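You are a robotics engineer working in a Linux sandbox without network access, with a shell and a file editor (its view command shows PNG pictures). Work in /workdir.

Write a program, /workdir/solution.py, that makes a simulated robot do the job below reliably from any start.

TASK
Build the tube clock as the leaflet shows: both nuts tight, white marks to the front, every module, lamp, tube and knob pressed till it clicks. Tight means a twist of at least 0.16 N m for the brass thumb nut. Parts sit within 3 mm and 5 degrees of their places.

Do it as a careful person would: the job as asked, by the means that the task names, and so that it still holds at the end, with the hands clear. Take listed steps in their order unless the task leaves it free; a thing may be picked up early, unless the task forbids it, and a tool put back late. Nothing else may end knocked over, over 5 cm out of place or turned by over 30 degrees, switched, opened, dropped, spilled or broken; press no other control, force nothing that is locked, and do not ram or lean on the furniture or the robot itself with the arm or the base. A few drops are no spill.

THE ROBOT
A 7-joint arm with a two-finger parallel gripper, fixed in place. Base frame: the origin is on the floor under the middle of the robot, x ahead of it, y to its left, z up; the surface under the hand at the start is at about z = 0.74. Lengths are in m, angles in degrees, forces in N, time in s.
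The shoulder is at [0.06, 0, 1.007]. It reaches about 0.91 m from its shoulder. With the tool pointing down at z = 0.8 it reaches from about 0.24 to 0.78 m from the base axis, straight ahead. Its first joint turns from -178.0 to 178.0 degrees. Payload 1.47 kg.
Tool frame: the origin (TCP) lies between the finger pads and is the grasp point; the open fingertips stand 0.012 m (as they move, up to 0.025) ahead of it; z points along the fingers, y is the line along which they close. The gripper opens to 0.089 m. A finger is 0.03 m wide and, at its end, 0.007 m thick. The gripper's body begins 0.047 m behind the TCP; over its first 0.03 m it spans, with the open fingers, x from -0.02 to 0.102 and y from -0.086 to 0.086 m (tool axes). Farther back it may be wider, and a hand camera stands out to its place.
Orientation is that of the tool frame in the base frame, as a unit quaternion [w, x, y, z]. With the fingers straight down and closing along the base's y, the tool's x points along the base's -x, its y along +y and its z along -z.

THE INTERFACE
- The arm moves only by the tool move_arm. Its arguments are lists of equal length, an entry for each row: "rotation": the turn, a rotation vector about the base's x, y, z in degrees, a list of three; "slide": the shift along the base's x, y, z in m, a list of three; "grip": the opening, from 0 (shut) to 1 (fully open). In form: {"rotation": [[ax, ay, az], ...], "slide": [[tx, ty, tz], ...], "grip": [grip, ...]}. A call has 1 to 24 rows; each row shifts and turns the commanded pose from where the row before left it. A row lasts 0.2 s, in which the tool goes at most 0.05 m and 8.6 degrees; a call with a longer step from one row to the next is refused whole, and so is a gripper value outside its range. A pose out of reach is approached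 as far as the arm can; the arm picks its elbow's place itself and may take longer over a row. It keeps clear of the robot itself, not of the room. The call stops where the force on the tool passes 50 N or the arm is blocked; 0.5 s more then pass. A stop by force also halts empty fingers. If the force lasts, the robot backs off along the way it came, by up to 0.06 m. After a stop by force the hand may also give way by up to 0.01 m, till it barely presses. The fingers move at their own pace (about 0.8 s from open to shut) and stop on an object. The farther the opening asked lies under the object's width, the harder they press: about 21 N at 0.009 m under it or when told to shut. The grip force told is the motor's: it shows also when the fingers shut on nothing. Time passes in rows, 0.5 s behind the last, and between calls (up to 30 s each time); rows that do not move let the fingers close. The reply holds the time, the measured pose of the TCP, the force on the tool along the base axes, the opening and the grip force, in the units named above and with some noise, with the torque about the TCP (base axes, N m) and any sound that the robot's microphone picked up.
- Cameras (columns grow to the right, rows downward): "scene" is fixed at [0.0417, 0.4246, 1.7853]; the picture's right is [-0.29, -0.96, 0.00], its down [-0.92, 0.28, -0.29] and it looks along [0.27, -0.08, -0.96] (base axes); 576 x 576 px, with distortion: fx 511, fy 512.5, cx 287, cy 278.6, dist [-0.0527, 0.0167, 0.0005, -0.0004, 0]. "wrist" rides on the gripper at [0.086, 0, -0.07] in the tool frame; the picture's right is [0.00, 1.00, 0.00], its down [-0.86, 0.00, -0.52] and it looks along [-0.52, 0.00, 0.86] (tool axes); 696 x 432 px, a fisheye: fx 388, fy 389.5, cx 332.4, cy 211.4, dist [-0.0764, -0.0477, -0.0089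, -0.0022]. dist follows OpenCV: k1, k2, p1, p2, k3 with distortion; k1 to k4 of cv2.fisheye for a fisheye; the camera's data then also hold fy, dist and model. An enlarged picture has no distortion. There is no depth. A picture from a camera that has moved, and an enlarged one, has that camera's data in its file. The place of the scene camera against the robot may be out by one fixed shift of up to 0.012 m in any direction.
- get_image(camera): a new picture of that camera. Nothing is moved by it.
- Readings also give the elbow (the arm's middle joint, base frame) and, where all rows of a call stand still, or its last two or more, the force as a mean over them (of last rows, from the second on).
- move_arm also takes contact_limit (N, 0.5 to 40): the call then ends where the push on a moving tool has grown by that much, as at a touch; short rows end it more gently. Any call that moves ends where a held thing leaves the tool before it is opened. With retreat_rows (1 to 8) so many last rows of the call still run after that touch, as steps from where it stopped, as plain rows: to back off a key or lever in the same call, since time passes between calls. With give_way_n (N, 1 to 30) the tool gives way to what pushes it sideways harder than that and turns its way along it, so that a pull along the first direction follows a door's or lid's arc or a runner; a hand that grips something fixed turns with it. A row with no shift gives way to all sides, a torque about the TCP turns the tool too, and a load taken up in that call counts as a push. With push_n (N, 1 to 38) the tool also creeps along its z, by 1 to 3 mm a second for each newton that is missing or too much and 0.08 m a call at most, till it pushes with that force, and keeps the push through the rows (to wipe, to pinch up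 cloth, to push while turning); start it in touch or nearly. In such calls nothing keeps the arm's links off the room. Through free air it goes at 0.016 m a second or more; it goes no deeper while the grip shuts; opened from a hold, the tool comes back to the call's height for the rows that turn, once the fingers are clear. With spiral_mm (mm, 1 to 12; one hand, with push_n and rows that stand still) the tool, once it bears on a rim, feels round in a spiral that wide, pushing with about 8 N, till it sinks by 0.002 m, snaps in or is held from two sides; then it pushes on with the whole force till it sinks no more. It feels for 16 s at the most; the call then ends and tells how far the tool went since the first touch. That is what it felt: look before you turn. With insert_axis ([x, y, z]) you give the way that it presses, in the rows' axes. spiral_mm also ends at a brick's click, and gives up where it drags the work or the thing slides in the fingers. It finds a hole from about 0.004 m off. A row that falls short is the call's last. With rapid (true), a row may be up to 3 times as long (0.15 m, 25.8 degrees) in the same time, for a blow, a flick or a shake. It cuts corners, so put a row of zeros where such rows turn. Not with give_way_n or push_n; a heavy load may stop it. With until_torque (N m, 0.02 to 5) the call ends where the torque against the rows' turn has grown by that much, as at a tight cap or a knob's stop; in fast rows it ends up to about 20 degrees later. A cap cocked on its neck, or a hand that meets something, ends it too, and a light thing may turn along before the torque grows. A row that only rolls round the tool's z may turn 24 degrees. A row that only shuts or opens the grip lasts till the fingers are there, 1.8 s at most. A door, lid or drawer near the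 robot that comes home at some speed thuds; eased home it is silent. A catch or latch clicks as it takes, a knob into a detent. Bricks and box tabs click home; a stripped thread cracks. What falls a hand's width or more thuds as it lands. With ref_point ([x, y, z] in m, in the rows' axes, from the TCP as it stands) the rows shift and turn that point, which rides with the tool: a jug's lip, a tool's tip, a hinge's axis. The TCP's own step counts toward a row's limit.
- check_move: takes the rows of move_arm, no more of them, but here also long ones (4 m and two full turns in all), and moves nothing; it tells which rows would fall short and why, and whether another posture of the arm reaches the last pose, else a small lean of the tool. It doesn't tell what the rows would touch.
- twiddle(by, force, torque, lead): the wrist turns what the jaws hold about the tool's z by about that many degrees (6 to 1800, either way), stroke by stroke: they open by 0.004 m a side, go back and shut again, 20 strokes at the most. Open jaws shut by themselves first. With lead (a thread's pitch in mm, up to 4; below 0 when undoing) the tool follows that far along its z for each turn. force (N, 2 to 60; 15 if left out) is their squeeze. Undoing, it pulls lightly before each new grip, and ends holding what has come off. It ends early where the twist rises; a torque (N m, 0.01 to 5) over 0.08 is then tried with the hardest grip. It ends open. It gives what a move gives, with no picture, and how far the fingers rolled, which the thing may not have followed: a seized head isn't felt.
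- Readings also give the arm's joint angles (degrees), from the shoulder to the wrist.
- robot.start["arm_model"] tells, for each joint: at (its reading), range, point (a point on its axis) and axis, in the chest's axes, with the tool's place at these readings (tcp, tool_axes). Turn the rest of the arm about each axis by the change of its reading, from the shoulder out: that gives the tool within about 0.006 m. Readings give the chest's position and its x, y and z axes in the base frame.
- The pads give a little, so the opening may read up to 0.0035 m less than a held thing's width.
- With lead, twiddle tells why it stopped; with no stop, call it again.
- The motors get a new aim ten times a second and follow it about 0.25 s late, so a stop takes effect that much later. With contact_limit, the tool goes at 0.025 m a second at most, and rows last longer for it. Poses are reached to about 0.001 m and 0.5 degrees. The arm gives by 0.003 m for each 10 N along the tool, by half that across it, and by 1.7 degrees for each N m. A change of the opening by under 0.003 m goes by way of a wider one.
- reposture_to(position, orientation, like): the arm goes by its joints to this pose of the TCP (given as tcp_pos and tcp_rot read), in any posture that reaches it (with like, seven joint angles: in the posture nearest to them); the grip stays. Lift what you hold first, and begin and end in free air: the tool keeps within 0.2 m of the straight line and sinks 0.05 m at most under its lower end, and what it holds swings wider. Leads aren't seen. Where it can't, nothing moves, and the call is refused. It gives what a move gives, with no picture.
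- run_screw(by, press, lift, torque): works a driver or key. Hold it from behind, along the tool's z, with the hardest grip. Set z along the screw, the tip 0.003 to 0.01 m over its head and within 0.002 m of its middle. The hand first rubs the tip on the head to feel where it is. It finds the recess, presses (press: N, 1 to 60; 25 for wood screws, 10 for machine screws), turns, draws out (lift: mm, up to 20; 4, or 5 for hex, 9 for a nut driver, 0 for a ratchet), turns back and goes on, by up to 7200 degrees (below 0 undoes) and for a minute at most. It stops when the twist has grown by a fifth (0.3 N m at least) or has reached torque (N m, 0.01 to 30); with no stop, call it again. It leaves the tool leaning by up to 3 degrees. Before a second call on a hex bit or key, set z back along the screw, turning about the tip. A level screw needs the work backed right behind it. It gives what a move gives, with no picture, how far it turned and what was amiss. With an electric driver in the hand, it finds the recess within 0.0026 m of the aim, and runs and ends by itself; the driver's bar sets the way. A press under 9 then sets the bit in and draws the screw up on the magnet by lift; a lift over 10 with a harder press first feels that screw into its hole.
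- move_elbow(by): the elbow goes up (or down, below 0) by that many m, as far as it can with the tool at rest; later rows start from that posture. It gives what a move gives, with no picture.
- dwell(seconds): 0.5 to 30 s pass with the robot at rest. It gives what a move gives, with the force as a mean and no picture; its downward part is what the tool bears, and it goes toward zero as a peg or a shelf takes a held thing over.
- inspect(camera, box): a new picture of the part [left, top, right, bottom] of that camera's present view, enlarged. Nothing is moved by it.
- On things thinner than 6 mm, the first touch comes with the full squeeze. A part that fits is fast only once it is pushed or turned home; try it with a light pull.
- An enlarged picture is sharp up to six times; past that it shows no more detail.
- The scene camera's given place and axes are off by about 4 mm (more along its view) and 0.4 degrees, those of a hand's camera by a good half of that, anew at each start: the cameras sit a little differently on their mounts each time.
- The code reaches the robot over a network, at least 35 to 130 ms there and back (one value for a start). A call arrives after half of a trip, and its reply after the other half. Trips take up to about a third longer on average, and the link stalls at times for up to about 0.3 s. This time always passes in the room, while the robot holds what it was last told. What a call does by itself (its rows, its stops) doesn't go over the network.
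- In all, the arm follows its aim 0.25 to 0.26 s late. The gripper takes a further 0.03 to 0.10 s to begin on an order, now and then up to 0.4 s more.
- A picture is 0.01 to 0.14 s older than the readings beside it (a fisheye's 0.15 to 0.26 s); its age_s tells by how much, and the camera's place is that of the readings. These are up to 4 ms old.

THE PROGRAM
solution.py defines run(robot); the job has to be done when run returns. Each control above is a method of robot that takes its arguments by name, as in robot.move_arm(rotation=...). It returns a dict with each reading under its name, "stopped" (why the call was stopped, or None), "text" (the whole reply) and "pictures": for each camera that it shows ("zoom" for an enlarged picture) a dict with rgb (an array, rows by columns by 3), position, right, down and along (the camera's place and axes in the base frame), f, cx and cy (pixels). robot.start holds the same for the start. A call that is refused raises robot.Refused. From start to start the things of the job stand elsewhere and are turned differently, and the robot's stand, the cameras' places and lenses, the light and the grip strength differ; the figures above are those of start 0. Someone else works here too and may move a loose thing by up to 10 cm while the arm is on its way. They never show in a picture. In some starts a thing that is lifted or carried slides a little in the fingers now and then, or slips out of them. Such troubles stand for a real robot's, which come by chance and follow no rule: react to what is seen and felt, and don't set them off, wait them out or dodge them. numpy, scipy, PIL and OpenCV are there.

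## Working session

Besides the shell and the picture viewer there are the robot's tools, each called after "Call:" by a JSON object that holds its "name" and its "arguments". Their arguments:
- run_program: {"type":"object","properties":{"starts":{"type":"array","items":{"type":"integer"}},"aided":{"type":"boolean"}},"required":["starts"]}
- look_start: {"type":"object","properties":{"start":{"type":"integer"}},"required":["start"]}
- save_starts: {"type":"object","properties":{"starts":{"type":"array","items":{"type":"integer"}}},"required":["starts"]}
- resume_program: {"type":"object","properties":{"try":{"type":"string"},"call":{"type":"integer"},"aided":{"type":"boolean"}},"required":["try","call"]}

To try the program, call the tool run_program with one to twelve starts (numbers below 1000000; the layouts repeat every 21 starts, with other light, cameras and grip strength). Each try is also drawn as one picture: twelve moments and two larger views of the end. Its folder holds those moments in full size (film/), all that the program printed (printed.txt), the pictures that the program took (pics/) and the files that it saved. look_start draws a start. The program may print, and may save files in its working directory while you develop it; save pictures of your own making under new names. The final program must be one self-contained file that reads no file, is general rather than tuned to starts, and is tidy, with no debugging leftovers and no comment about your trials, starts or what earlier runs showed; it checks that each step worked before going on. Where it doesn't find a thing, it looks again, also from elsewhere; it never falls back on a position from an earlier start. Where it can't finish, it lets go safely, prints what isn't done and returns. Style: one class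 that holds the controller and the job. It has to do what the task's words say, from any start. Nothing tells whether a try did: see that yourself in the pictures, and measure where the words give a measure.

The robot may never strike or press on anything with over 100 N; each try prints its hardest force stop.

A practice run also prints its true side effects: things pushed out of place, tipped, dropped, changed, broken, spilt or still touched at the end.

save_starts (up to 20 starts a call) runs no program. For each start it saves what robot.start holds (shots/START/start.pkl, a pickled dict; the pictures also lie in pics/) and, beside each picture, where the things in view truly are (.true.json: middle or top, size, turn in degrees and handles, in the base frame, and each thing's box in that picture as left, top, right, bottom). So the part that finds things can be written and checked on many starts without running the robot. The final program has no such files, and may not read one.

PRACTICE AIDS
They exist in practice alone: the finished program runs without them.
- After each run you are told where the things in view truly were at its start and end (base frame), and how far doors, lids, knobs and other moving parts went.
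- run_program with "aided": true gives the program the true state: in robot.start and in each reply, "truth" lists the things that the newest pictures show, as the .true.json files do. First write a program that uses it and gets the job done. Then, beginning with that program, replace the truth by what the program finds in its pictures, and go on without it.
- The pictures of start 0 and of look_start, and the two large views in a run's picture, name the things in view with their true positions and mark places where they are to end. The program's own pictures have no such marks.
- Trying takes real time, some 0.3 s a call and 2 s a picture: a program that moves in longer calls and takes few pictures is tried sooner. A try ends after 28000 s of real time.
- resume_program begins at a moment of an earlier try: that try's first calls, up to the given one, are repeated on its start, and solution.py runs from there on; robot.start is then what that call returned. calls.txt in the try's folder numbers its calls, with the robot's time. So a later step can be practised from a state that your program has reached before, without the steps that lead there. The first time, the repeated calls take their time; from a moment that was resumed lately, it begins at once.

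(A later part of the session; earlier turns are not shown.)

```bash
cd /workdir; cat src/p5_plan.py src/p2b_hand.py
```

```text
# ---------------------------------------------------------------------------
# Reach and grasps.
# ---------------------------------------------------------------------------
def posture(tools, shoulder):
    """For tool poses (z up), with the elbow high: the first and last joints' angles, and if the arm is at ease."""
    def corner(a, b, across):
        return np.degrees(np.arccos(np.clip((a ** 2 + b ** 2 - across ** 2) / (2 * a * b), -1, 1)))

    def around(axis, a, b):
        return np.degrees(np.arctan2(np.sum(np.cross(a, b) * axis, axis=-1), np.sum(a * b, axis=-1)))

    upper_arm, forearm, bend, offset, hand = 297.7, 351.1, 12.75, 76.0, 246.8
    ahead = tools[..., :3, 2]
    flange = tools[..., :3, 3] - hand * ahead - shoulder
    outward = unit(flange * (1, 1, 0))
    for _ in range(5):
        wrist = flange - offset * outward
        span, radial = length(wrist), unit(wrist * (1, 1, 0))
        slope = np.radians(angle_between(wrist, Z) + corner(span, forearm, upper_arm) + bend)[..., None]
        along = radial * np.sin(slope) + Z * np.cos(slope)
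        outward = unit(along - ahead * np.sum(along * ahead, axis=-1, keepdims=True))
    roll, pitch = around(along, np.cross(Z, radial), np.cross(along, ahead)), angle_between(along, ahead)
    last = around(ahead, outward, tools[..., :3, 0])
    at_ease = ((span > 230) & (span < 632) & (length(wrist[..., :2]) > 150) & (np.abs(roll) < 115)
               & (pitch > 14) & (pitch < 140) & (np.abs(last) < 160))
    return Record(first=heading(wrist), last=last, at_ease=at_ease)


def lean_of(tools):
    return angle_between(tools[..., :3, 2], -Z)


@functools.cache
def grasps_of(kind, index):
    """The tool poses, in a part's frame, that hold it by one of its pinches, and how poor each hold is."""
    part = PARTS[kind]
    grip = part.grips[index]
    reach, span = finger_reach(grip.width), length(grip.ends[1] - grip.ends[0])
    endwise = abs(grip.closing[2]) > 0.9
    side = unit(np.cross(grip.closing, -X if endwise else -Z))
    facing = pose(axes=np.array([side, grip.closing, np.cross(side, grip.closing)]).T)
    facings = facing @ turn(Y, np.arange(-180, 180, 7.5))
    anchors = np.linspace(*grip.ends, 5) if span > 8 else grip.ends.mean(0, keepdims=True)
    pads = [(-across, 0, depth - reach) for across in (0, -6, 6, -12, 12) for depth in (1, 2.2, 3.5, 5, 7, 9.5)]
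    grasps = (pose(anchors)[:, None, None] @ facings[:, None] @ pose(pads)).reshape(-1, 4, 4)
    lines = apply(inv(grasps), dots(*grip.ends, span / 20)[None] + np.array([grip.across, -grip.across])[:, None, None])
    x, depth = lines[..., 0], reach - lines[..., 2]
    touch = np.clip(np.min([15.5 - np.abs(x), depth, 39 - depth], axis=0) / 3.5, 0, 1)
    hold = np.minimum(touch.mean(2).min(0) * span / min(span, 24), 1)
    off_centre = np.abs(np.sum(x * touch, axis=(0, 2))) / (touch.sum(axis=(0, 2)) + 1e-6)
    cost = 3 * (1 - hold) + 0.04 * off_centre + 0.004 * depth.max(axis=(0, 2)) + 0.5 * (index > 0)
    points = apply(inv(grasps), part.probes[:, :3])
    clear = ~np.any([inside(body, points.reshape(-1, 3), 4).reshape(len(grasps), -1).any(1) for body in PALM.solids], axis=0)
    keep = (hold > 0.22) & clear
    spins = turn(Z, np.arange(0, 360, 15))[:, None] if part.is_round and not endwise else None
    grasps = grasps[keep] @ turn(Z, [0, 180])[:, None] if spins is None else spins @ grasps[keep]
    return grasps.reshape(-1, 4, 4), np.tile(cost[keep], len(grasps))


def strain_of(tools, shoulder, most_lean):
    """How awkward tool poses are for taking or leaving a part; infinite where they won't do."""
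    lean, strain = lean_of(tools), np.full(tools.shape[:-2], np.inf)
    fair = (lean <= most_lean) & (np.abs(tools[..., 2, 1]) < 0.3)
    low, high = posture(tools[fair], shoulder), posture(moved(tools[fair], 110 * Z), shoulder)
    strain[fair] = np.where(low.at_ease & high.at_ease, lean[fair] / 40 + (lean[fair] / 50) ** 2
                            + 2 * np.abs(tools[fair][:, 2, 1]) + 0.25 * (low.last / 150) ** 2, np.inf)
    return strain


def way_out(tool):
    """The direction nearest to upward in which the open fingers slide off a part."""
    return unit(Z - tool[..., :3, 1] * tool[..., 2:3, 1])


def crowding_of(tools, relief, width, gap):
    """How close the hand comes to the relief, opening from a width by a gap on each side; infinite if it touches."""
    points = hand_points(round(width), min(round(width + 2 * gap), WIDEST))
    room = headroom(relief, points[points[:, 2] > finger_reach(width + 2 * gap) - 3], tools)
    for rise in (0, 25):
        free = room > 0.8
        room[free] = np.minimum(room[free], headroom(relief, points, moved(tools[free], rise * way_out(tools[free]))))
    return np.where(room > 0.8, 0.4 * np.maximum(3 - room, 0), np.inf)


def cheapest(costs, best, count):
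    """Yields batches of flat indices by rising cost, as long as they may beat the best so far."""
    order = np.argsort(costs, axis=None)[:np.isfinite(costs).sum()]
    for start in range(0, len(order), count):
        if costs.flat[order[start]] < best.cost - 0.05:
            yield order[start:start + count]


def best_move(kind, T, targets, costs, relief, shoulder, most_lean):
    """The best grasp for taking a part from the pose T to any of the targets, or None."""
    best = Record(cost=np.inf)
    for index, grip in enumerate(PARTS[kind].grips):
        grasps, own = grasps_of(kind, index)
        own = own + strain_of(T @ grasps, shoulder, 56)
        if most_lean < 5:
            own[length(grasps[:, :2, 3]) > 0.5] = np.inf
        for gap, extra in ((6.5, 0), (3.5, 0.5)):
            for chosen in cheapest(own + extra + costs.min(), best, 400):
                taking = own[chosen] + extra + crowding_of(T @ grasps[chosen], relief, grip.width, gap)
                lean = angle_between(-targets[:, None, 2, :3], grasps[chosen, :3, 2])
                both = np.where(lean <= most_lean, taking + costs[:, None], np.inf)
                for pairs in itertools.islice(cheapest(both + lean / 40 + (lean / 50) ** 2, best, 500), 12):
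                    t, g = np.unravel_index(pairs, both.shape)
                    tools = targets[t] @ grasps[chosen[g]]
                    cost = both[t, g] + strain_of(tools, shoulder, most_lean)
                    cost[cost < best.cost] += crowding_of(tools[cost < best.cost], relief, grip.width, gap)
                    k = np.argmin(cost)
                    if cost[k] < best.cost:
                        vars(best).update(cost=cost[k], grip=grip, gap=gap, grasp=grasps[chosen[g[k]]], target=targets[t[k]])
    return best if np.isfinite(best.cost) else None


def free_spots(relief, shoulder, radius):
    """A few places on the mat with that much room around them, in easy reach; the roomiest first."""
    room = cv2.distanceTransform(np.uint8(relief == 0), cv2.DIST_L2, 5)
    open_air = cv2.distanceTransform(np.uint8(relief < 30), cv2.DIST_L2, 5)
    merit = np.minimum(room, radius + 25) + np.minimum(open_air, 100) / 3 - np.abs(length(CELLS - shoulder[:2]) - 470) / 12
    merit[room < min(radius + 4, 0.9 * room.max())] = -np.inf
    spots = []
    while len(spots) < 3 and np.isfinite(merit.max()):
        spots.append(np.r_[CELLS[np.unravel_index(np.argmax(merit), merit.shape)], 0.0])
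        merit[length(CELLS - spots[-1][:2]) < 90] = -np.inf
    return spots


def viewpoint(point, distance, side, tilt, relief, shoulder):
    """The tool pose nearest to the wished one that is in reach and in free air, and from which the point shows."""
    turned, tilted, farther, rolled = np.array(list(itertools.product(
        (0, 15, -15, 30, -30, 50, -50, 75, -75, 110, -110, 150, -150), (0, -8, 8, -18, 18), (1, 1.25, 1.6), (0, 30, -30, 65, -65)))).T
    cameras = pose(point) @ turn(Z, side + turned) @ turn(Y, tilt + tilted) @ pose(np.outer(distance * farther, Z))
    tools = cameras @ turn(Z, rolled - 90) @ DOWN @ turn(X, -5) @ inv(MOUNT)
    rays = point + unit(cameras[:, None, :3, 3] - point) * np.arange(20, 180, 4)[:, None]
    cost = (np.abs(turned) / 20 + np.abs(tilted) / 8 + 5 * farther + np.abs(rolled) / 40
            + 4 * np.any(rays[..., 2] < height_under(relief, rays), axis=1))
    order = [k for k in np.argsort(cost) if posture(tools[k], shoulder).at_ease]
    room = widened(relief, 12)
    for k in order:
        if headroom(room, hand_points(round(WIDEST), round(WIDEST)), tools[k]) > 22:
            return tools[k]
    return None


def line(start, goal, step, roll=0.0):
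    """Poses from just after the start to the goal, a row apart. The tool rolls by about the given angle."""
    lean, way = swing(start[:3, 2], goal[:3, 2]), (goal - start)[:3, 3]
    roll += wrap(turn_of(inv(lean @ start) @ goal)[2] - roll)
    shares = np.linspace(0, 1, int(max(length(way) / step, (length(turn_of(lean)) + abs(roll)) / 8.2)) + 2)[1:]
    return pose(start[:3, 3] + np.outer(shares, way), (turn(turn_of(lean), shares) @ start @ turn(Z, roll * shares))[:, :3, :3])


def route(start, goal, last_joint, shoulder):
    """Poses from the start to the goal along which the arm stays at ease and its last joint within range."""
    def leg(a, b, last):
        here, there = posture(a, shoulder), posture(b, shoulder)
        return line(a, b, 45, there.last - (last + wrap(here.last - last)) - wrap(there.first - here.first))

    path = leg(start, goal, last_joint)
    if not posture(path, shoulder).at_ease[2:-2].all():
        middle = (start + goal)[:3, 3] / 2 - shoulder
        middle[:2] *= np.clip(length(middle[:2]), 380, 580) / length(middle[:2])
        last = np.clip((last_joint + posture(goal, shoulder).last) / 2, -140, 140)
        via = pose(shoulder + middle) @ turn(Z, heading(middle) - last) @ DOWN
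        path = [*leg(start, via, last_joint), *leg(via, goal, last)]
    return np.array([start, *path])


# ---------------------------------------------------------------------------
# The hand, in the tool frame.
# ---------------------------------------------------------------------------
WIDEST = 88.5
PAD = np.array([[-15.5, -40], [15.5, -40], [15.5, -2], [13.5, 0], [-13.5, 0], [-15.5, -2]])


def finger_reach(width):
    """How far the fingertips stand ahead of the TCP."""
    return np.sqrt(55 ** 2 - (width / 2 - 10) ** 2) - 30


def block(x, y, z):
    return np.array(list(itertools.product(x, y, z)), float)


def finger(width):
    """The corners of a finger's pad, its holder and its links."""
    y, tip = width / 2, finger_reach(width)
    links = [(y + 2, tip - 42), (y + 6, tip - 33), (y + 21, tip - 35), (y + 36, tip - 55),
             (54 + 0.39 * width, -38 - 0.3 * width), (54 + 0.39 * width, -95), (0, -60)]
    return [np.array([(x, y + out, tip + z) for x, z in PAD for out in (0, 6.5)]),
            block((-8, 8), (y + 6, y + 13), (tip - 45, tip - 8)),
            np.array([(x, y, z) for y, z in links for x in (-15, 15)])]


@functools.cache
def fingers(narrow, wide):
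    """The room that the fingers sweep between two openings."""
    swept = [np.vstack(pair) * (1, side, 1) for pair in zip(finger(narrow), finger(wide)) for side in (-1, 1)]
    return shape([solid(corners) for corners in swept], step=6)


PALM = shape([solid(np.vstack([block((-26, 26), (-53, 53), [-44]), block((-40, 40), (-53, 53), (-130, -150))])),
              solid(block((30, 113), (-17, 17), (-60, -104))), solid(block((-62, -30), (-19, 19), (-75, -138))),
              solid(prism(circle(45, sides=8), -230, -150))], step=11)


@functools.cache
def hand_points(narrow, wide):
    forms = fingers(narrow, wide), PALM
    points = np.vstack([points[:, :3] for form in forms for points in (form.corners, form.edges, form.skin)])
    return points[(points[:, 2] > -80) | (length(points[:, :2]) > 42)]
```

```bash
cd /workdir; cat src/p6_job.py
```

```text
# ---------------------------------------------------------------------------
# The controller and the job. Poses are in the kit's frame unless noted.
# ---------------------------------------------------------------------------
SURE = 0.42
MOST_LEAN = {"nut": 1, "fascia": 8, "knob": 16, "red module": 35, "blue module": 35, "yellow module": 35}


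class Trouble(Exception):
    """A step didn't work out."""


class ClockBuilder:
    def __init__(self, robot):
        self.robot, self.reply = robot, robot.start
        self.rng = np.random.default_rng(0)
        self.wrist = robot.start["pictures"]["wrist"]
        self.kit, self.eye, self.mat = np.eye(4), np.eye(4), None
        self.aim, self.opening = self.tool(), WIDEST
        self.held, self.clicked = None, False
        self.things, self.bare = [], None
        self.clutter = np.maximum(clutter_of(FLOOR > TABLE), 50)

    # ----- The arm -----------------------------------------------------------

    def tool(self):
        w, x, y, z = self.reply["tcp_rot"]
        return inv(self.kit) @ pose(1000 * np.array(self.reply["tcp_pos"]), Rotation.from_quat([x, y, z, w]).as_matrix())

    def width(self):
        return 1000 * self.reply["width"]

    def shoulder(self):
        return apply(inv(self.kit), 1000 * np.array(self.reply["chest position"]) + 60 * X)

    def inward(self, point):
        return heading(self.shoulder() - point)

    def shift_frame(self, kit):
        self.aim, self.kit = inv(kit) @ self.kit @ self.aim, kit

    def call(self, control, **arguments):
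        """Runs a control, keeps track of the commanded pose, and notices a click or the loss of a part."""
        self.reply = getattr(self.robot, control)(**arguments)
        self.clicked |= "snap" in str(self.reply.get("heard"))
        tool = self.tool()
        miss = np.r_[tool[:3, 3] - self.aim[:3, 3], turn_of(tool @ inv(self.aim))]
        share = 1 if self.reply["stopped"] or "push_n" in arguments or length(miss) > 2.5 else 0.3
        self.aim = pose(self.aim[:3, 3] + share * miss[:3], (turn(miss[3:], share) @ self.aim)[:3, :3])
        if self.held and abs(self.width() + 1 - self.held.grip.width) > 4:
            raise Trouble(f"the {self.held.kind} has slipped")
        return not self.reply["stopped"]

    def follow(self, path, **options):
        """Moves the tool through the poses; tells whether it got through without a stop."""
        for start in range(0, len(path), 24):
            poses = self.kit @ np.array([self.aim, *path[start:start + 24]])
            self.aim = inv(self.kit) @ poses[-1]
            if not self.call("move_arm", rotation=turn_of(poses[1:] @ inv(poses[:-1])).tolist(),
                             slide=(np.diff(poses[:, :3, 3], axis=0) / 1000).tolist(),
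                             grip=[self.opening / WIDEST] * (len(poses) - 1), **options):
                return False
        return True

    def move(self, goal, step=25, rest=0, **options):
        return self.follow([*line(self.aim, goal, step), *[goal] * rest], **options)

    def grip(self, opening):
        self.opening = min(opening, WIDEST)
        self.follow([self.aim])

    def travel(self, goal):
        """Takes the tool to a pose: up, across in free air, and down."""
        points = hand_points(round(min(self.opening, self.width())), round(max(self.opening, self.width())))
        if self.held:
            points = np.vstack([points, apply(inv(self.held.grasp), PARTS[self.held.kind].skin[::5, :3])])
        relief = widened(self.relief(), 12)
        for attempt in range(3):
            if abs(self.reply["joint angles"][2]) > 40:
                self.call("move_elbow", by=0.3)
            path = route(self.aim, goal, self.reply["joint angles"][6], self.shoulder())
            cruise = np.max(path[:, 2, 3] - headroom(relief, points, path)) + 22
            path[:, 2, 3] = np.maximum(path[:, 2, 3], cruise)
            up, down = line(self.aim, path[0], 35), line(path[-1], goal, 25)
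            if self.follow([*up, *path, *down, goal, goal]) and length((self.tool() - goal)[:3, 3]) < 4:
                return
        raise Trouble("the arm didn't get to its place")

    # ----- Looking -----------------------------------------------------------

    def relief(self, without=None):
        """Everything that the hand has to keep clear of."""
        return np.maximum(self.ground(without), self.clutter)

    def ground(self, without=None):
        """Everything that a part may rest on."""
        ground = BARE_KIT
        for form, T in self.known(without):
            ground = with_solids(ground, form.solids, T)
        return ground

    def known(self, without=None):
        return [(PARTS[thing.kind], thing.T) for thing in self.things if thing is not without]

    def others(self, without=None):
        return [(FIXTURES, np.eye(4)), *self.known(without)]

    def look(self, point, size, without=None):
        """An enlarged picture of the place around a point, size mm wide, from where the hand is."""
        tool, frame = self.tool(), np.array(self.wrist["rgb"].shape[1::-1])
        ahead = apply(inv(tool @ MOUNT), point)
        half = np.clip(self.wrist["f"] * size / length(ahead) / 2, 36, frame[1] / 2 - 1)
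        pixel = np.clip(cv2.fisheye.projectPoints(ahead[None, None], *lens_of(self.wrist))[0].ravel(), half, frame - half)
        box = [int(pixel[k] + side * int(half)) for side in (-1, 1) for k in (0, 1)]
        picture = self.robot.inspect(camera="wrist", box=box)["pictures"]["zoom"]
        view = Record(image=cv2.GaussianBlur(np.float32(picture["rgb"]), (0, 0), 1), f=picture["f"],
                      centre=np.array([picture["cx"], picture["cy"]]), distance=length(ahead), told=camera_of(picture),
                      mount=self.kit @ tool @ MOUNT, hand=[(fingers(round(self.width()), round(self.width())), tool)])
        view.camera = corrected(view, self.kit, self.eye)
        self.mat = mat_colour(view) if self.mat is None else self.mat
        draw_maps(view, self.mat)
        cover(view, self.known(without))
        return view

    def view(self, point, size, distance, side, tilt, without=None):
        """Looks at a point from as near as can be to the wished distance, side and tilt from the vertical."""
        self.opening = WIDEST
        self.travel(viewpoint(np.asarray(point, float), distance, side, tilt, self.relief(without), self.shoulder()))
        return self.look(point, size, without)

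    def locate_clock(self):
        """Finds the mat from afar, then the board from close by, which also calibrates the hand camera."""
        picture = self.robot.start["pictures"]["scene"]
        for attempt in range(3):
            self.shift_frame(find_mat(picture))
            middle, self.mat = np.array([0, 25, 30.0]), None
            views = [self.view(middle, 360, 380, self.inward(middle) + 30 - 40 * attempt, 30)]
            self.shift_frame(self.kit @ find_board(views[0]))
            for x, distance, side, tilt in ((-60, 190, 70, 46), (60, 200, 150, 22), (-60, 270, -140, 30),
                                            (60, 190, -75, 46), (0, 200, -35, 22)):
                views.append(self.view(middle + x * X, 160, distance, self.inward(middle) + side, tilt))
            kit, eye = calibrate(views, self.kit, np.eye(4))
            if edge_support(views, BOARD, np.eye(4)) > 0.5:
                self.shift_frame(kit)
                self.eye = eye
                return
            self.travel(moved(self.aim, (150 - 300 * attempt, -100, 150)))
            picture = self.robot.get_image(camera="scene")["pictures"]["scene"]
        raise Trouble("the clock wasn't found")

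    def survey(self, turned=0):
        """Looks over the whole mat and its surroundings, and finds all loose parts anew."""
        spots = [np.array([x, y * flip, 0.0]) + 28 * Y for x, flip in ((-385, 1), (-130, -1), (130, 1), (385, -1))
                 for y in (-103, 103)]
        views = [self.view(spot, 300, 370, self.inward(spot) + side + turned, 30 - abs(turned) / 4)
                 for side, order in ((-30, spots), (30, spots[::-1])) for spot in order]
        self.things = [thing for thing in self.things if thing.done]
        if self.bare is None:
            self.bare = bare_table(views)
            self.note_clutter()
        self.take_stock(views)

    def note_clutter(self):
        self.clutter = clutter_of(self.bare | (widened(self.ground(), 4) > widened(FLOOR, 4)))

    def missing(self, kind):
        return len(SEATS[kind]) - sum(thing.kind == kind for thing in self.things)

    def is_vacant(self, kind, T):
        middle = middle_of(PARTS[kind], T)
        return all(length(middle_of(PARTS[thing.kind], thing.T) - middle) > 11 + 9 * (thing.kind == kind)
                   for thing in self.things if "fascia" not in (kind, thing.kind) or kind == thing.kind)

    def add(self, find, views):
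        self.things.append(find)
        for view in views:
            cover(view, self.known())

    def take_stock(self, views):
        """Adds the missing parts that the views show: first those in holders or on the clock, then all others."""
        for view in views:
            cover(view, self.known())
        for kind, part in PARTS.items():
            for T in HOLDERS.get(kind, []) + [moved(seat, 4 * Z) for seat in SEATS[kind] if self.mat is None]:
                near = showing(views, middle_of(part, T), 0.4 * part.size.max())
                if near and self.missing(kind) and self.is_vacant(kind, T) and colour_merit(near, part, T[None]) > -0.2:
                    find = appraise(near, kind, [T], self.ground(), self.others())
                    if find.support > SURE:
                        self.add(find, views)
        for kind in PARTS:
            while self.missing(kind) and self.seek(views, kind):
                self.note_clutter()

    def seek(self, views, kind):
        """Adds one more part of a kind, if the views show one. Doubtful finds get a closer look."""
        part, ground, doubtful = PARTS[kind], self.ground(), []
        room = (widened(widened(np.uint8(self.bare), 45), -49) > 0) | (widened(FLOOR, 24) > TABLE)
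        places = itertools.zip_longest(*[likely_places(views, part, colour, ground, room) for colour in part.colours])
        for place in itertools.islice(filter(None, itertools.chain.from_iterable(places)), 8):
            near = showing(views, place.at, 0.4 * part.size.max())
            poses = hunt(near, part, place, ground, self.rng)
            find = appraise(near, kind, poses, ground, self.others()) if len(poses) else None
            if find and self.is_vacant(kind, find.T):
                if find.support > SURE:
                    self.add(find, views)
                    return True
                doubtful.append(find)
        for find in sorted(doubtful, key=lambda find: -find.support)[:3]:
            if find.support > 0.18 and self.examine(find) and self.is_vacant(kind, find.T):
                self.add(find, views)
                return True
        return False

    def examine(self, thing):
        """Looks at a loose part from close by, and from more sides till it is sure. Gives the views, if it is there."""
        kind, part, views = thing.kind, PARTS[thing.kind], []
        ground, others, find = self.ground(thing), self.others(thing), thing
        for turned in (0, -90, -45, 90, 180):
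            middle, upright = middle_of(part, find.T), tilt_of(find.T) < 6
            marked = upright and part.keyed and part.is_round
            side = turned + (heading(-thing.T[:3, 1]) if marked else self.inward(middle) + 45)
            size = part.size.max() + (30 if upright else 60)
            views.append(self.view(middle, size, 220 + size / 4, side, 50 if marked else 35, thing))
            find = appraise(views, kind, [find.T, thing.T][:len(views)], ground, others)
            if find.support < 0.5 or not upright:
                place = Record(colour=part.colours[-1], at=middle)
                find = appraise(views, kind, [find.T, *hunt(views, part, place, ground, self.rng)], ground, others)
            upright = tilt_of(find.T) < 6
            if find.support > SURE - 0.03 * len(views) and (upright or len(views) > 1):
                if find.mark > 0.4 or not (upright and part.keyed and part.is_round):
                    vars(thing).update(vars(find))
                    return views
            elif len(views) > 2 or (len(views) > 1 and find.support < 0.2):
                break
        return None

    def find_again(self, kind, near):
        """Searches around the place where a part was lost, and then all over."""
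        if near is not None:
            self.take_stock([self.view(near * (1, 1, 0), 330, 380, self.inward(near) + side, tilt)
                             for side, tilt in ((-45, 32), (0, 15), (45, 32))])
        for turned in (0, 25, -25):
            if self.missing(kind):
                self.survey(turned)

    # ----- Handling ----------------------------------------------------------

    def plan(self, thing, targets, costs, most_lean):
        """The best way to take a part to one of the targets, or None."""
        part, spin = PARTS[thing.kind], np.eye(4)
        if part.is_round and 6 < tilt_of(thing.T) < 174:
            spin = turn(Z, heading(thing.T[2, :2]))
        move = best_move(thing.kind, thing.T @ spin, np.array(targets), np.array(costs, float),
                         widened(self.relief(thing), 2), self.shoulder(), most_lean)
        if move:
            move.kind, move.grasp, move.target = thing.kind, spin @ move.grasp, move.target @ inv(spin)
        return move

    def plan_to_seat(self, thing, seat):
        part = PARTS[thing.kind]
        if part.keyed and part.is_round and tilt_of(thing.T) > 6:
            return None
        spins = [0] if part.keyed else range(0, 360, 15 if part.is_round else 180)
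        return self.plan(thing, [seat @ turn(Z, spin) for spin in spins], [0] * len(spins), MOST_LEAN.get(thing.kind, 23))

    def resting_places(self, thing):
        """Where a part could be put down to be taken anew, and how much would be left to do from there."""
        part, places = PARTS[thing.kind], []
        for holder in HOLDERS.get(thing.kind, []):
            room = headroom(self.ground(thing), part.skin[part.skin[:, 2] > 9, :3] * (1.2, 1.2, 1), holder) if part.keyed else 1
            if room > 0:
                away = length((holder - thing.T)[:2, 3]) / 1000
                places += [(holder @ turn(Z, spin), away) for spin in range(0, 360, 15 if part.is_round else 180)]
        rests = part.rests[np.unique(np.round(tilt_of(part.rests) / 4), return_index=True)[1]] if part.is_round else part.rests
        for spot in free_spots(self.relief(thing), self.shoulder(), part.size.max() / 2):
            for rest, yaw in itertools.product(rests, range(0, 360, 15)):
                T, tilt = moved(turn(Z, yaw) @ rest, spot), tilt_of(rest)
                awry = abs(abs(wrap(heading(T[:3, 2]) - self.inward(spot))) - 75) / 60 * (10 < tilt < 170)
                if tilt < tilt_of(thing.T) + 35 and not (part.keyed and tilt < 10):
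                    places.append((T, 1 + tilt / 20 + 3 * (tilt > 10) + awry + self.rng.random() / 4))
        return places

    def pick(self, thing, views, move):
        """Takes hold of a part, after a last look from just above it."""
        part = PARTS[thing.kind]
        goal = thing.T @ move.grasp
        tips = apply(goal, finger_reach(move.grip.width) * Z)
        above = max(28, apply(thing.T, part.corners)[:, 2].max() + 10 - tips[2]) * way_out(goal)
        self.opening = min(move.grip.width + 2 * move.gap, WIDEST)
        self.travel(moved(goal, above))
        view, others = self.look(middle_of(part, thing.T), part.size.max() + 30, thing), self.others(thing)
        T = refine([view, *views], thing.kind, thing.T, self.ground(thing), others, (2, 1.2, 0.8, 0.5)).T
        if edge_support([view], part, T, others, 0.7) < 0.25:
            raise Trouble(f"the {thing.kind} is no longer where it was")
        thing.T, goal = T, T @ move.grasp
        self.move(moved(goal, above - 10 * unit(above)))
        self.move(goal, 5, contact_limit=4)
        if length((self.tool() - goal)[:3, 3]) > 3:
            raise Trouble(f"the fingers met something on their way to the {thing.kind}")
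        self.grip(0)
        if abs(self.width() + 1 - move.grip.width) > 4:
            raise Trouble(f"the fingers didn't close on the {thing.kind}")
        off = inv(goal) @ self.tool()
        move.grasp = move.grasp @ nudge([off[0, 3], 0, off[2, 3], 0, turn_of(off)[1], 0])
        self.things = [other for other in self.things if other is not thing]
        self.held = move

    def carried(self):
        return self.tool() @ inv(self.held.grasp)

    def check_hold(self):
        """Sees whether the held part has slid or turned between the pads."""
        part, tool, T = PARTS[self.held.kind], self.tool(), self.carried()
        view = self.look(middle_of(part, T), part.size.max() + 40)
        T = slid(view, part, T, tool @ shift(z=finger_reach(self.held.grip.width) - 6), self.others())
        self.held.grasp = inv(T) @ tool

    def bring(self, target):
        """Takes the held part over its target and lowers it till it touches."""
        part = PARTS[self.held.kind]
        above = 10 - min(0, headroom(widened(self.ground(), 3), part.skin[:, :3], target))
        self.travel(moved(target, above * Z) @ self.held.grasp)
        self.check_hold()
        self.move(moved(target, (above - 4) * Z) @ self.held.grasp, 8)
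        self.clicked = False
        self.move(moved(target, -2 * Z) @ self.held.grasp, 4, contact_limit=3)

    def height_over(self, target):
        return (self.carried() - target)[2, 3]

    def push(self, force, path, **options):
        self.follow(path, push_n=force, insert_axis=[0, 0, -1], **options)

    def insert(self, target, clicks):
        """Brings the held part into its hole or onto its stud, feeling for the way where it doesn't go in."""
        def is_home():
            return self.clicked if clicks else self.height_over(target) < 1.5

        force = 14 if clicks else 5
        for attempt in range(2):
            self.bring(target)
            if not is_home():
                self.push(force, [self.aim] * 9)
            if not is_home():
                self.push(max(force, 8), [self.aim] * 3, spiral_mm=3 + attempt)
            if not is_home():
                axis = pose(target[:3, 3])
                rocking = axis @ turn(Z, 5 * np.sin(np.arange(1, 17) * np.pi / 4) * (self.held.kind != "fascia")) @ inv(axis)
                self.push(force + 5, rocking @ self.aim)
            if is_home():
                return
            self.move(moved(self.aim, (25 - self.height_over(target)) * Z), 6)
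        raise Trouble(f"the {self.held.kind} didn't go home")

    def screw_on(self, seat):
        """Starts the held nut on its thread and turns it tight."""
        seat = seat @ turn(Z, posture(seat @ self.held.grasp, self.shoulder()).last + 130)
        for attempt in range(3):
            self.bring(seat)
            self.push(3, self.aim @ turn(Z, np.arange(1, 12) * 20.0))
            start = self.aim
            if not self.move(moved(start, 5 * Z), 1, contact_limit=4):
                self.move(start)
                break
        else:
            raise Trouble("the nut didn't take on its thread")
        held, self.held = self.held, None
        for attempt in range(8):
            self.call("twiddle", by=1080, force=20, torque=0.25, lead=1.0)
            self.aim, self.opening = self.tool(), self.width()
            if self.reply["stopped"]:
                break
        self.grip(0)
        self.held = held
        tight = not self.follow(self.aim @ turn(Z, np.arange(1, 13) * 1.5), until_torque=0.2)
        if not tight or self.height_over(seat) > 2.5:
            raise Trouble("the nut isn't tight")

    def release(self, target):
        """Lets go of the held part and draws the hand away; the part is noted to be at the target."""
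        held, self.held = self.held, None
        thing = Record(kind=held.kind, T=target, done=False)
        self.things.append(thing)
        self.grip(held.grip.width + 2 * held.gap)
        tips = apply(self.aim, finger_reach(held.grip.width) * Z)
        rise = max(28, apply(target, PARTS[held.kind].corners)[:, 2].max() + 10 - tips[2])
        self.move(moved(self.aim, rise * way_out(self.aim)), 10, rest=2)
        return thing

    def lift(self):
        if not self.move(moved(self.aim, 16 * Z), 4, contact_limit=15):
            raise Trouble(f"the {self.held.kind} is stuck")

    def put_down(self, target):
        if any(length((target - holder)[:3, 3]) < 1 for holder in HOLDERS.get(self.held.kind, [])):
            self.insert(target, False)
        else:
            self.bring(target)
        self.release(target)

    def rearrange(self, thing, views):
        """Stands a part in a holder, or lays it down in the open so that it can be taken better."""
        places = self.resting_places(thing)
        move = self.plan(thing, *zip(*places), 68) if places else None
        if not move:
            raise Trouble(f"the {thing.kind} can't be taken as it lies")
        self.pick(thing, views, move)
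        self.lift()
        self.put_down(move.target)

    def recover(self):
        """Gets the hand empty and free."""
        if self.opening == 0 and self.width() > 3 and self.held:
            held, self.held = self.held, None
            self.move(moved(self.aim, 30 * Z), 6, contact_limit=15)
            spot = free_spots(self.relief(), self.shoulder(), 40)[0]
            self.travel(pose(spot + 130 * Z, self.aim[:3, :3]))
            self.move(pose(spot + 28 * Z, self.aim[:3, :3]), 5, contact_limit=3)
        self.held = None
        self.grip(max(self.opening, self.width() + 8))
        self.move(moved(self.aim, max(0, min(60, 140 - self.aim[2, 3])) * way_out(self.aim)), 10)

    # ----- The job -----------------------------------------------------------

    def loose(self, kind):
        return [thing for thing in self.things if thing.kind == kind and not thing.done]

    def attempt(self, thing, seat=None):
        """One try at bringing a part to its seat, or nearer to that. Tells whether it is seated now."""
        part, near = PARTS[thing.kind], middle_of(PARTS[thing.kind], thing.T)
        try:
            views = self.examine(thing)
            if not views:
                self.things = [other for other in self.things if other is not thing]
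                raise Trouble(f"the {thing.kind} isn't where it was")
            move = None if seat is None else self.plan_to_seat(thing, seat)
            if not move:
                self.rearrange(thing, views)
                return False
            self.pick(thing, views, move)
            self.lift()
            if thing.kind == "nut":
                self.screw_on(move.target)
            else:
                self.insert(move.target, part.clicks)
            self.release(move.target).done = True
            self.confirm(self.things[-1])
            return True
        except Trouble as trouble:
            print(f"Trying again: {trouble}.")
            carrying = self.held is not None
            self.recover()
            if self.missing(thing.kind):
                self.find_again(thing.kind, self.tool()[:3, 3] if carrying else near)
            return False

    def confirm(self, thing):
        part = PARTS[thing.kind]
        view = self.look(middle_of(part, thing.T), part.size.max() + 30, thing)

    def tidy(self):
        """Stands up the tubes and lamps that lie about, the highest first, so that they are out of the way."""
        for attempt in range(10):
            fallen = [thing for thing in self.loose("tube") + self.loose("lamp") if tilt_of(thing.T) > 6]
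            if fallen:
                self.attempt(max(fallen, key=lambda thing: middle_of(PARTS[thing.kind], thing.T)[2] + 15 * attempt * self.rng.random()))

    def install(self, kind, seat):
        for attempt in range(8):
            if not self.loose(kind):
                self.find_again(kind, None)
            if not self.loose(kind):
                raise Trouble(f"no {kind} was found")
            thing = min(self.loose(kind), key=lambda thing: length((thing.T - seat)[:2, 3]) + 100 * attempt * self.rng.random())
            if self.attempt(thing, seat):
                return
        raise Trouble(f"a {kind} couldn't be put in place")

    def build(self):
        self.locate_clock()
        self.survey()
        self.tidy()
        for kind, seats in SEATS.items():
            for seat in seats:
                self.install(kind, seat)

    def run(self):
        try:
            self.build()
        except (Trouble, self.robot.Refused) as trouble:
            print(f"Giving up: {trouble}.")
            self.recover()
        self.move(moved(self.aim, max(0, 180 - self.aim[2, 3]) * Z))
        left = [kind for kind, seats in SEATS.items() if sum(thing.done for thing in self.things if thing.kind == kind) < len(seats)]
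        print("Not done: " + ", ".join(left) + "." if left else "The clock is built.")


def run(robot):
    ClockBuilder(robot).run()
```

```bash
cd /workdir; cat src/p4_find.py src/p4b_kit.py
```

```text
# ---------------------------------------------------------------------------
# Finding parts by their colours. A tint is (warmth, greenness, lightness):
# logarithms of the light, taken against the mat's own colour.
# ---------------------------------------------------------------------------
# A material's tints, and how far they spread: along the hue, across it and in lightness.
MATERIALS = {
    "mat": [((0, 0, 0), (0.3, 0.2, 2.0))],
    "wood": [((2.0, 0.05, 0.2), (0.5, 0.33, 1.7)), ((1.7, 0.35, 1.2), (0.55, 0.35, 0.7))],
    "black": [((0.4, -0.1, -3.0), (0.9, 0.4, 1.6))],
    "pcb": [((0.6, -0.2, -1.5), (0.6, 0.35, 3.5))],
    "walnut": [((1.4, -0.45, -2.5), (1.2, 0.35, 1.7))],
    "glass": [((0.95, 0, -1.0), (0.65, 0.3, 2.4))],
    "mica": [((1.2, 0, -0.6), (0.5, 0.25, 2.2))],
    "white": [((0.7, -0.1, 0.4), (0.55, 0.35, 2.0))],
    "steel": [((0.8, -0.15, 0), (0.55, 0.35, 2.2))],
    "cream": [((1.45, 0.3, 0.3), (0.75, 0.4, 2.0))],
    "brass": [((2.9, 1.0, -0.5), (1.7, 0.9, 3.0)), ((1.1, 0.6, 1.6), (1.1, 0.6, 0.6))],
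    "yellow": [((3.6, 2.0, 0), (2.2, 0.6, 2.5))],
    "red": [((3.2, -2.5, -2.5), (2.8, 0.6, 2.5))],
    "blue": [((-2.2, -0.7, -2.0), (1.7, 0.55, 2.0))],
    "orange": [((2.9, -0.6, -1.3), (1.4, 0.35, 1.6))],
}


def light_of(rgb):
    """Undoes the camera's tone curve."""
    return -np.log(1 - (np.asarray(rgb, np.float32) / 255) ** 2.2 / 1.03)


def draw_maps(view, mat):
    """Gives a view its small maps, of about a pixel to the mm: the tints, and the grain of its edges.

    The grain holds the cosine and sine of twice an edge's direction, scaled by how clear the edge is."""
    size = round(len(view.image) * view.distance / view.f)
    small = cv2.resize(view.image, (size, size), interpolation=cv2.INTER_AREA)
    down, across = np.gradient(small, axis=(0, 1)) / (25 + small.mean(2, keepdims=True))
    field = np.stack([down ** 2 - across ** 2, -2 * down * across], axis=-1).sum(2)
    view.grain = cv2.GaussianBlur(field / (np.sum(down ** 2 + across ** 2, axis=2)[..., None] + 0.008), (0, 0), 0.8)
    view.tints, view.maps = tints_of(small, mat), {}


def on_map(view, points, T=np.eye(4)):
    return (project(view, points, T) + 0.5) * (len(view.tints) / len(view.image)) - 0.5


def tints_of(rgb, mat):
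    red, green, blue = np.moveaxis(np.log(light_of(rgb) / mat + 0.02), -1, 0)
    return np.stack([red - blue, 2 * green - red - blue, green], axis=-1).astype(np.float32)


def likeness(tints, material):
    like = 0.0
    for middle, spread in MATERIALS[material]:
        axes = turn(Z, heading(np.array(middle)))[:3, :3] / spread
        like = np.maximum(like, 1 / (1 + np.sum(((tints - np.float32(middle)) @ np.float32(axes)) ** 2, axis=-1) ** 3))
    return like


def silhouette(view, solids, T=np.eye(4), margin=1):
    """Where the solids show, in the view's small maps."""
    mask = np.zeros(view.tints.shape[:2], np.uint8)
    for body in solids:
        pixels = np.clip(on_map(view, body.corners, T), -2000, 2000)
        cv2.fillConvexPoly(mask, cv2.convexHull((pixels * 8).astype(np.int32)), 1, shift=3)
    return widened(mask, margin) > 0


def evidence(view, material):
    """A map from 1, where the view shows the material and not what lies bare there, to -1."""
    if "bare" not in view.maps:
        bare = np.maximum(likeness(view.tints, "mat"), likeness(view.tints, "wood") * ~silhouette(view, [MAT_SLAB], margin=-2))
        for colour in {body.colour for body in FIXTURES.solids} - {"mat"}:
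            there = silhouette(view, [body for body in FIXTURES.solids if body.colour == colour], margin=2)
            bare[there] = np.maximum(bare[there], likeness(view.tints[there], colour))
        view.maps["bare"] = bare
    like, bare = likeness(view.tints, material), view.maps["bare"]
    return like * (1 - 1.1 * bare) - (1 - like) * (0.6 + 0.4 * bare)


def cover(view, known):
    """Weighs each pixel: not at all on the hand, and against any new find on the known (shape, pose) pairs."""
    view.weight, view.taken = np.ones(view.tints.shape[:2], np.float32), np.zeros(view.tints.shape[:2], bool)
    for form, T in known:
        if in_frame(view, apply(T, form.skin[::20, :3])).any():
            view.taken |= silhouette(view, form.solids, T)
    view.weight[view.taken] = 0.5
    for form, T in view.hand:
        view.weight[silhouette(view, form.solids, T, 3)] = 0
    view.proofs = {}


def proof(view, material):
    """The weighed evidence and its weight, as the two layers of a map."""
    if material not in view.maps:
        view.maps[material] = evidence(view, material)
    if material not in view.proofs:
        view.proofs[material] = np.dstack([np.where(view.taken, -0.1, view.maps[material]) * view.weight, view.weight])
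    return view.proofs[material]


def bare_table(views):
    """The relief's cells that hold the mat, or in which some view shows the table's wood."""
    cells, bare = np.dstack([CELLS, np.full(RELIEF_SIZE, TABLE)]), FLOOR > TABLE
    for view in views:
        wood = cv2.GaussianBlur(np.float32(likeness(view.tints, "wood") * view.weight), (0, 0), 1.5)
        bare |= sample(wood, on_map(view, cells), cv2.BORDER_CONSTANT) > 0.5
    return widened(widened(np.uint8(bare), -4), 4) > 0


def clutter_of(bare):
    """A relief that covers the large things on the table. Behind the clock, where the leaflet stands, they are tall."""
    taken = widened(widened(np.uint8(~bare), -24), 27)
    taken[:, :cell_of(MAT)[:, 1].min() - 12] = 0
    behind = (np.abs(CELLS[..., 0]) < 280) & (CELLS[..., 1] > MAT[:, 1].max())
    rise = np.where(behind, 2.5, 0.08) * cv2.distanceTransform(taken, cv2.DIST_L2, 3)
    return np.where(taken, np.minimum(73 + rise, 280), TABLE).astype(np.float32)


def colour_merit(views, part, poses):
    """How well the pictures show the part's colours at each of the poses, from about -1 to 1."""
    votes, seen = np.zeros((2, len(poses)))
    points, normals, index = part.probes[:, :3], part.probes[:, 3:6], part.probes[:, 6]
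    for view in views:
        eyes = apply(inv(poses), view.camera[None, :3, 3])
        facing = np.maximum(unit(eyes - points.mean(0))[:, 0] @ normals.T, 0)
        pixels = on_map(view, points, poses)
        total = sum(np.einsum("pn,pnk->kp", facing[:, index == k],
                              sample(proof(view, body.colour), pixels[:, index == k], cv2.BORDER_CONSTANT))
                    for k, body in enumerate(part.solids))
        votes += total[0] / (len(points) / 4)
        seen += total[1] / facing.sum(1)
    return votes / np.maximum(seen, min(len(views), 1.5) * min(1.0, 150 / part.size.max()))


def outline_merit(views, part, poses):
    """How well the pictures' edges run along the part's at each of the poses, from about -1 to 1."""
    votes, seen = np.zeros((2, len(poses)))
    e = part.rims
    for view in views:
        rays = unit(apply(inv(poses), view.camera[None, :3, 3])[:, 0] - part.middle)
        first, second = rays @ e[:, 6:9].T, rays @ e[:, 9:12].T
        index, k = np.nonzero((np.maximum(first, second) > -0.1) & ((np.minimum(first, second) < 0.1) | (e[:, 12] > 0)))
        pixels, ahead = on_map(view, np.stack([e[k, :3], e[k, :3] + e[k, 3:6]], axis=1), poses[index]).swapaxes(0, 1)
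        x, y = unit(ahead - pixels).T
        weight = sample(view.weight * ~view.taken, pixels, cv2.BORDER_CONSTANT) / np.bincount(index)[index]
        cosine, sine = sample(view.grain, pixels).T
        votes += np.bincount(index, weight * (cosine * (x * x - y * y) + sine * 2 * x * y), len(poses))
        seen += np.bincount(index, weight, len(poses))
    return votes / np.maximum(seen, min(len(views), 1.5) * min(1.0, 150 / part.size.max()))


def showing(views, point, radius=0.0):
    """The views that take in a place."""
    return [view for view in views if in_frame(view, point + radius * np.array([0 * X, X, -X, Y, -Y])).any()]


def likely_places(views, part, colour, ground, room):
    """Yields the places in the room (a mask of cells) where the views show a patch of the colour, the best first."""
    radius = 2.0 if colour == "orange" else part.size[1] / 4
    heights = np.array([above for above in (7, 15, 28, 42) if above < 0.7 * part.size[2] + 5])
    grid = np.moveaxis(np.mgrid[-560:560:3.0, -230:330:3.0], 0, -1)
    grid = grid[height_under(room, grid)]
    points = np.stack([np.c_[grid, height_under(ground, grid) + above] for above in heights])
    total = np.zeros((*points.shape[:-1], 2), np.float32)
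    for view in views:
        patches, around = (cv2.GaussianBlur(proof(view, colour), (0, 0), radius * k / 1.5) for k in (1, 4))
        patches[..., 0] -= 0.7 * np.maximum(around[..., 0] + 0.2, 0)
        seen = in_frame(view, points)
        total[seen] += sample(patches, on_map(view, points[seen]))
    merit = total[..., 0] / np.maximum(total[..., 1], min(len(views), 1.7)) - heights[:, None] ** 2 / 9000
    merit[total[..., 1] < 0.3] = -1
    while merit.max() > -0.4:
        place = points[np.unravel_index(np.argmax(merit), merit.shape)]
        merit[:, length(grid - place[:2]) < max(18, 0.3 * part.size.max())] = -1
        yield Record(colour=colour, at=place)


def rough_merit(views, part, poses):
    return outline_merit(views, part, poses) + 0.5 * colour_merit(views, part, poses)


def hunt(views, part, place, ground, rng):
    """By random search, a few unlike poses that suit the pictures and bring the part's colour near a place."""
    count, tilts, large = 1500, tilt_of(part.rests), part.size.max() > 30
    odds = 1 / (np.abs(tilts - tilts[:, None]) < 8).sum(1)
    lean = rng.normal(0, 22, (count, 3)) * (rng.random((count, 1)) < 0.3 * large) * (1, 1, 0)
    poses = turn(Z, rng.uniform(0, 360, count)) @ turn(lean) @ part.rests[rng.choice(len(odds), count, p=odds / odds.sum())]
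    points, bodies = part.probes[:, :3], [part.solids[int(k)] for k in part.probes[:, 6]]
    anchors = rng.choice(points[[body.colour == place.colour for body in bodies]], (count, 1))
    poses = moved(poses, place.at - apply(poses, anchors)[:, 0] + rng.normal(0, 3, (count, 3)))
    poses = moved(poses, -np.outer(headroom(ground, points, poses), Z))
    arm = np.array([np.delete(part.size, k).max() / 2 for k in range(3)])
    spread = np.r_[3 + part.size / 25, np.minimum(np.degrees(3.5 / arm), 15 if large else 5)]
    unplugged = points[[body.edges != "none" for body in bodies]]
    for share in (1.3, 1, 0.7, 0.5, 0.35, 0.2, 0):
        gap = np.minimum(np.abs(headroom(ground, points, poses)), np.abs(headroom(ground, unplugged, poses)))
        merit = rough_merit(views, part, poses) - 0.015 * gap
        poses, merit = poses[np.argsort(-merit)], -np.sort(-merit)
        niche = np.round(1.4 * poses[:, 2, :3] * (Z if part.is_round else 1)) @ (9, 3, 1)
        rank = np.cumsum(niche[:, None] == niche, axis=1).diagonal()
        best, leaders = poses[rank <= 10][:30], poses[(rank == 1) & (merit > max(0.3, 0.75 * merit[0]))][:3]
        steps = pose(part.middle) @ nudge(rng.normal(0, 1, (10 * len(best), 6)) * spread * share) @ pose(-part.middle)
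        poses = np.concatenate([best, np.repeat(best, 10, axis=0) @ steps])
    return leaders


def middle_of(part, T):
    return apply(T, part.middle)


def gap_under(kind, T, ground):
    """How far a part is above the ground, or above the holder or seat that it is in."""
    gaps = [T[2, 3] - place[2, 3] for place in SEATS[kind] + HOLDERS.get(kind, [])
            if length((T - place)[:2, 3]) < (3 if tilt_of(T) < 5 else 8)]
    points = np.vstack([PARTS[kind].corners, PARTS[kind].edges[::5, :3]])
    return min([headroom(ground, points, T), *gaps], key=abs)


def settled(kind, T, ground):
    """The pose made level with the part's nearest way of resting, and put on what bears it."""
    part = PARTS[kind]
    up, ups = T[2, :3], part.rests[:, 2, :3]
    if part.is_round:
        ups = (turn(Z, heading(up) - heading(ups))[:, :3, :3] @ ups[..., None])[..., 0]
    frame = pose(middle_of(part, T))
    T = frame @ swing(T[:3, :3] @ ups[np.argmin(angle_between(ups, up))], Z) @ inv(frame) @ T
    gap = gap_under(kind, T, ground)
    return moved(T, (0, 0, -gap * (abs(gap) < 9)))


def mark_spin(views, part, T, others):
    """The turn about its axis that brings a tube's or lamp's mark where it shows, and the mark's contrast."""
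    spins = np.arange(0, 360, 2.0)
    r = part.size[0] / 2
    rings = apply(T @ turn(Z, spins), [(0, -r - 0.3, z) for z in (12.5, 14, 15.5, 17)])
    flank = int(round(np.degrees(3.4 / r) / 2))
    contrast = np.full((len(views), len(spins)), np.nan)
    for k, view in enumerate(views):
        facing = np.sum(unit(view.camera[:3, 3] - rings[:, 0]) * -(T @ turn(Z, spins))[:, :3, 1], axis=1)
        seen = in_sight(view, rings.reshape(-1, 3), others).reshape(-1, 4).all(1) & (facing > 0.15)
        light = np.log(sample(view.image, project(view, rings)).min(-1) + 12).min(1)
        core = np.minimum(np.roll(light, flank // 4), np.roll(light, -(flank // 4)))
        step = core - np.maximum(np.roll(light, flank), np.roll(light, -flank))
        contrast[k, seen] = step[seen]
    votes = np.nansum(contrast, 0) / np.maximum(np.isfinite(contrast).sum(0), 1)
    votes = sum(np.roll(votes, k) for k in (-1, 0, 1)) / 3
    return spins[np.argmax(votes)], votes.max()


def refine(views, kind, T, ground, others, spans=(2.5, 1.5, 0.8, 0.5)):
    """Fits a part to the pictures, starting from the pose T. Gives its pose and how well that is borne out."""
    part = PARTS[kind]

    def fitted(T, free, spans):
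        frame = pose(middle_of(part, T)) @ turn(Z, heading(T[:3, 2]))
        lying = part.is_round and abs(T[2, 2]) < 0.1
        stiffness = (0.3, 0.3, 0.3, 0.02, 0.02, 0.02) if free else (0.3, 0.3, 60, 0.02 if lying else 1e5, 1e5, 0.02)
        T = fit(views, part, T, frame, stiffness, others, spans)
        afloat = min(0.2, 0.03 * max(0, abs(gap_under(kind, T, ground)) - 2))
        return Record(kind=kind, T=T, support=edge_support(views, part, T, others) - 0.04 * free - afloat)

    free = fitted(T, True, spans)
    finds = [free, fitted(settled(kind, free.T, ground), False, spans[1:]), fitted(settled(kind, T, ground), False, spans)]
    find = max(finds, key=lambda find: find.support)
    find.merit = find.support + 0.25 * colour_merit(views, part, find.T[None])[0] + 0.04 * find.T[2, 2]
    return find


def flipped(part, T):
    return T @ pose(part.middle) @ turn(Z if part.keyed and not part.is_round else X, 180) @ pose(-part.middle)


def appraise(views, kind, poses, ground, others):
    """The best fit from any of the poses, also with the part the other way round, and with its mark sought."""
    part = PARTS[kind]
    find = max((refine(views, kind, T, ground, others) for T in poses), key=lambda find: find.merit)
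    if kind not in REVERSIBLE:
        find = max(find, refine(views, kind, flipped(part, find.T), ground, others), key=lambda find: find.merit)
    elif tilt_of(find.T) > 90:
        find.T = flipped(part, find.T)
    spin, contrast = mark_spin(views, part, find.T, others) if part.keyed and part.is_round else (0, 0)
    if contrast > 0.3:
        find = refine(views, kind, find.T @ turn(Z, spin), ground, others, (1.2, 0.8, 0.5))
    find.mark, find.done = contrast, False
    return find


def slid(view, part, T, pads, others):
    """The pose of a held part, which may have slid between the pads (a frame like the tool's) or turned about them."""
    steps = np.mgrid[-6:7:1.5, :1, -6:13:1.5, :1, -24:25:3, :1].reshape(6, -1).T
    poses = pads @ nudge(steps) @ inv(pads) @ T
    guess = poses[np.argmax(rough_merit([view], part, poses) - 0.006 * length(steps * (1, 0, 1, 0, 0.4, 0)))]
    fits = [fit([view], part, start, pads, (3, 100, 3, 1e5, 0.3, 1e5), others, (1.5, 1, 0.6, 0.5)) for start in (T, guess)]
    supports = [edge_support([view], part, option, others) for option in (T, *fits)]
    SLID_LOG.append((T, fits, supports, pads))
    return (T, *fits)[np.argmax(np.array(supports) - (0, 0.05, 0.1))]


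SLID_LOG = []


# ---------------------------------------------------------------------------
# Finding the kit.
# ---------------------------------------------------------------------------
MAT_HEIGHT = 752.0


def camera_of(picture):
    axes = Rotation.from_matrix(np.array([picture["right"], picture["down"], picture["along"]]).T).as_matrix()
    return pose(1000 * np.array(picture["position"]), axes)


def lens_of(picture):
    matrix = [[picture["f"], 0, picture["cx"]], [0, picture["fy"], picture["cy"]], [0, 0, 1]]
    return np.zeros(3), np.zeros(3), np.array(matrix, float), np.array(picture["dist"], float)


def find_mat(picture):
    """The kit's frame, by the blue mat with the table's wood around it in a scene picture."""
    step, half = 8, 64
    grid = level(np.mgrid[-600:1200:step, -1200:1200:step].reshape(2, -1).T, MAT_HEIGHT)
    ahead = apply(inv(camera_of(picture)), grid)
    pixels = cv2.projectPoints(ahead, *lens_of(picture))[0].reshape(1800 // step, -1, 2)
    tints = tints_of(sample(cv2.GaussianBlur(picture["rgb"], (0, 0), 1), pixels, cv2.BORDER_CONSTANT), 0.3)
    seen = (ahead[:, 2] > length(ahead[:, :2])).reshape(pixels.shape[:2])
    around = np.dstack([*np.mgrid[-half:half + 1, -half:half + 1] * step, np.zeros((2 * half + 1,) * 2)])
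    finds = []
    for cast in (-0.5, -0.3, -0.1, 0.1):
        mat, wood = (seen * likeness((tints - (cast, 0.25, 0.3)) * (0.9, 0.6, 1), colour) for colour in ("mat", "wood"))
        for yaw in range(0, 180, 2):
            beyond = np.max(np.abs(apply(turn(Z, -yaw), around)[..., :2]) - np.ptp(MAT, axis=0) / 2, axis=-1)
            merit = sum(cv2.filter2D(np.float32(votes), -1, np.float32(zone / zone.sum()), borderType=cv2.BORDER_CONSTANT)
                        for votes, zone in ((mat - 0.5 * wood, beyond < 0), (0.4 * wood, (beyond > 0) & (beyond < 40))))
            middle = grid[np.argmax(merit)]
            finds.append((merit.max(), pose(middle) @ turn(Z, yaw + 180 * (middle @ turn(Z, yaw)[:3, 1] < 0))))
    return max(finds, key=lambda find: find[0])[1] @ shift(*-MAT.mean(0))


def find_board(view):
    """Where the white sockets and the coloured headers show, as a correction of the kit's frame."""
    steps = np.mgrid[-45:46:1.5, -45:46:1.5, -4:4.1:1].reshape(3, -1)
    poses = pose(level(steps[:2].T, 0)) @ turn(Z, steps[2])
    merit = 0
    for colour in ("white", "red", "blue", "yellow"):
        rims = np.vstack([apply(pose(body.middle), (body.corners - body.middle) * (0.9, 0.85, 1))
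                          for body in BOARD.solids if body.colour == colour])
        rims = rims[rims[:, 2] > 30]
        rims = np.vstack([rims, (rims + np.roll(rims, 1, axis=0)) / 2]) if colour != "white" else rims
        like = cv2.GaussianBlur(likeness(view.tints, colour), (0, 0), 1.2)
        merit = merit + sample(like, on_map(view, rims, poses), cv2.BORDER_CONSTANT).mean(1)
    return poses[np.argmax(merit)]


def mat_colour(view):
    """The light that the mat sends back: it is the bluest of the large things around the clock."""
    points = level(np.mgrid[-250:250:6, -140:160:6].reshape(2, -1).T, 0)
    points = points[in_sight(view, points, [(FIXTURES, np.eye(4))])]
    light = light_of(sample(view.image, project(view, points)))
    light = light[np.argsort((light[:, 0] + 0.02) / (light[:, 2] + 0.001))]
    return np.median(light[len(light) // 10:len(light) // 2], axis=0)


def corrected(view, kit, eye):
    """A view's camera in the kit's frame, given how far the hand camera is off on its mount."""
    return inv(kit) @ view.mount @ eye @ inv(view.mount) @ view.told


def calibrate(views, kit, eye):
    """The kit's frame and the hand camera's correction with which the board fits all views at once."""
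    def place(x):
        frame, error = kit @ nudge([*x[:3], 0, 0, x[3]]), eye @ nudge(x[4:])
        for view in views:
            view.camera = corrected(view, frame, error)
        return frame, error

    def residual(x):
        place(x)
        return np.concatenate([misses(view, match, np.eye(4)) for view, match in zip(views, matches)])

    x = np.zeros(10)
    for span in (4, 4, 3, 3, 2, 1.5, 0.8, 0.5):
        place(x)
        matches = [edge_matches(view, BOARD, np.eye(4), span) for view in views]
        x = solve(residual, np.concatenate([match.weight for match in matches]), x, np.full(10, 0.1), 0.6 * span)
    return place(x)
```

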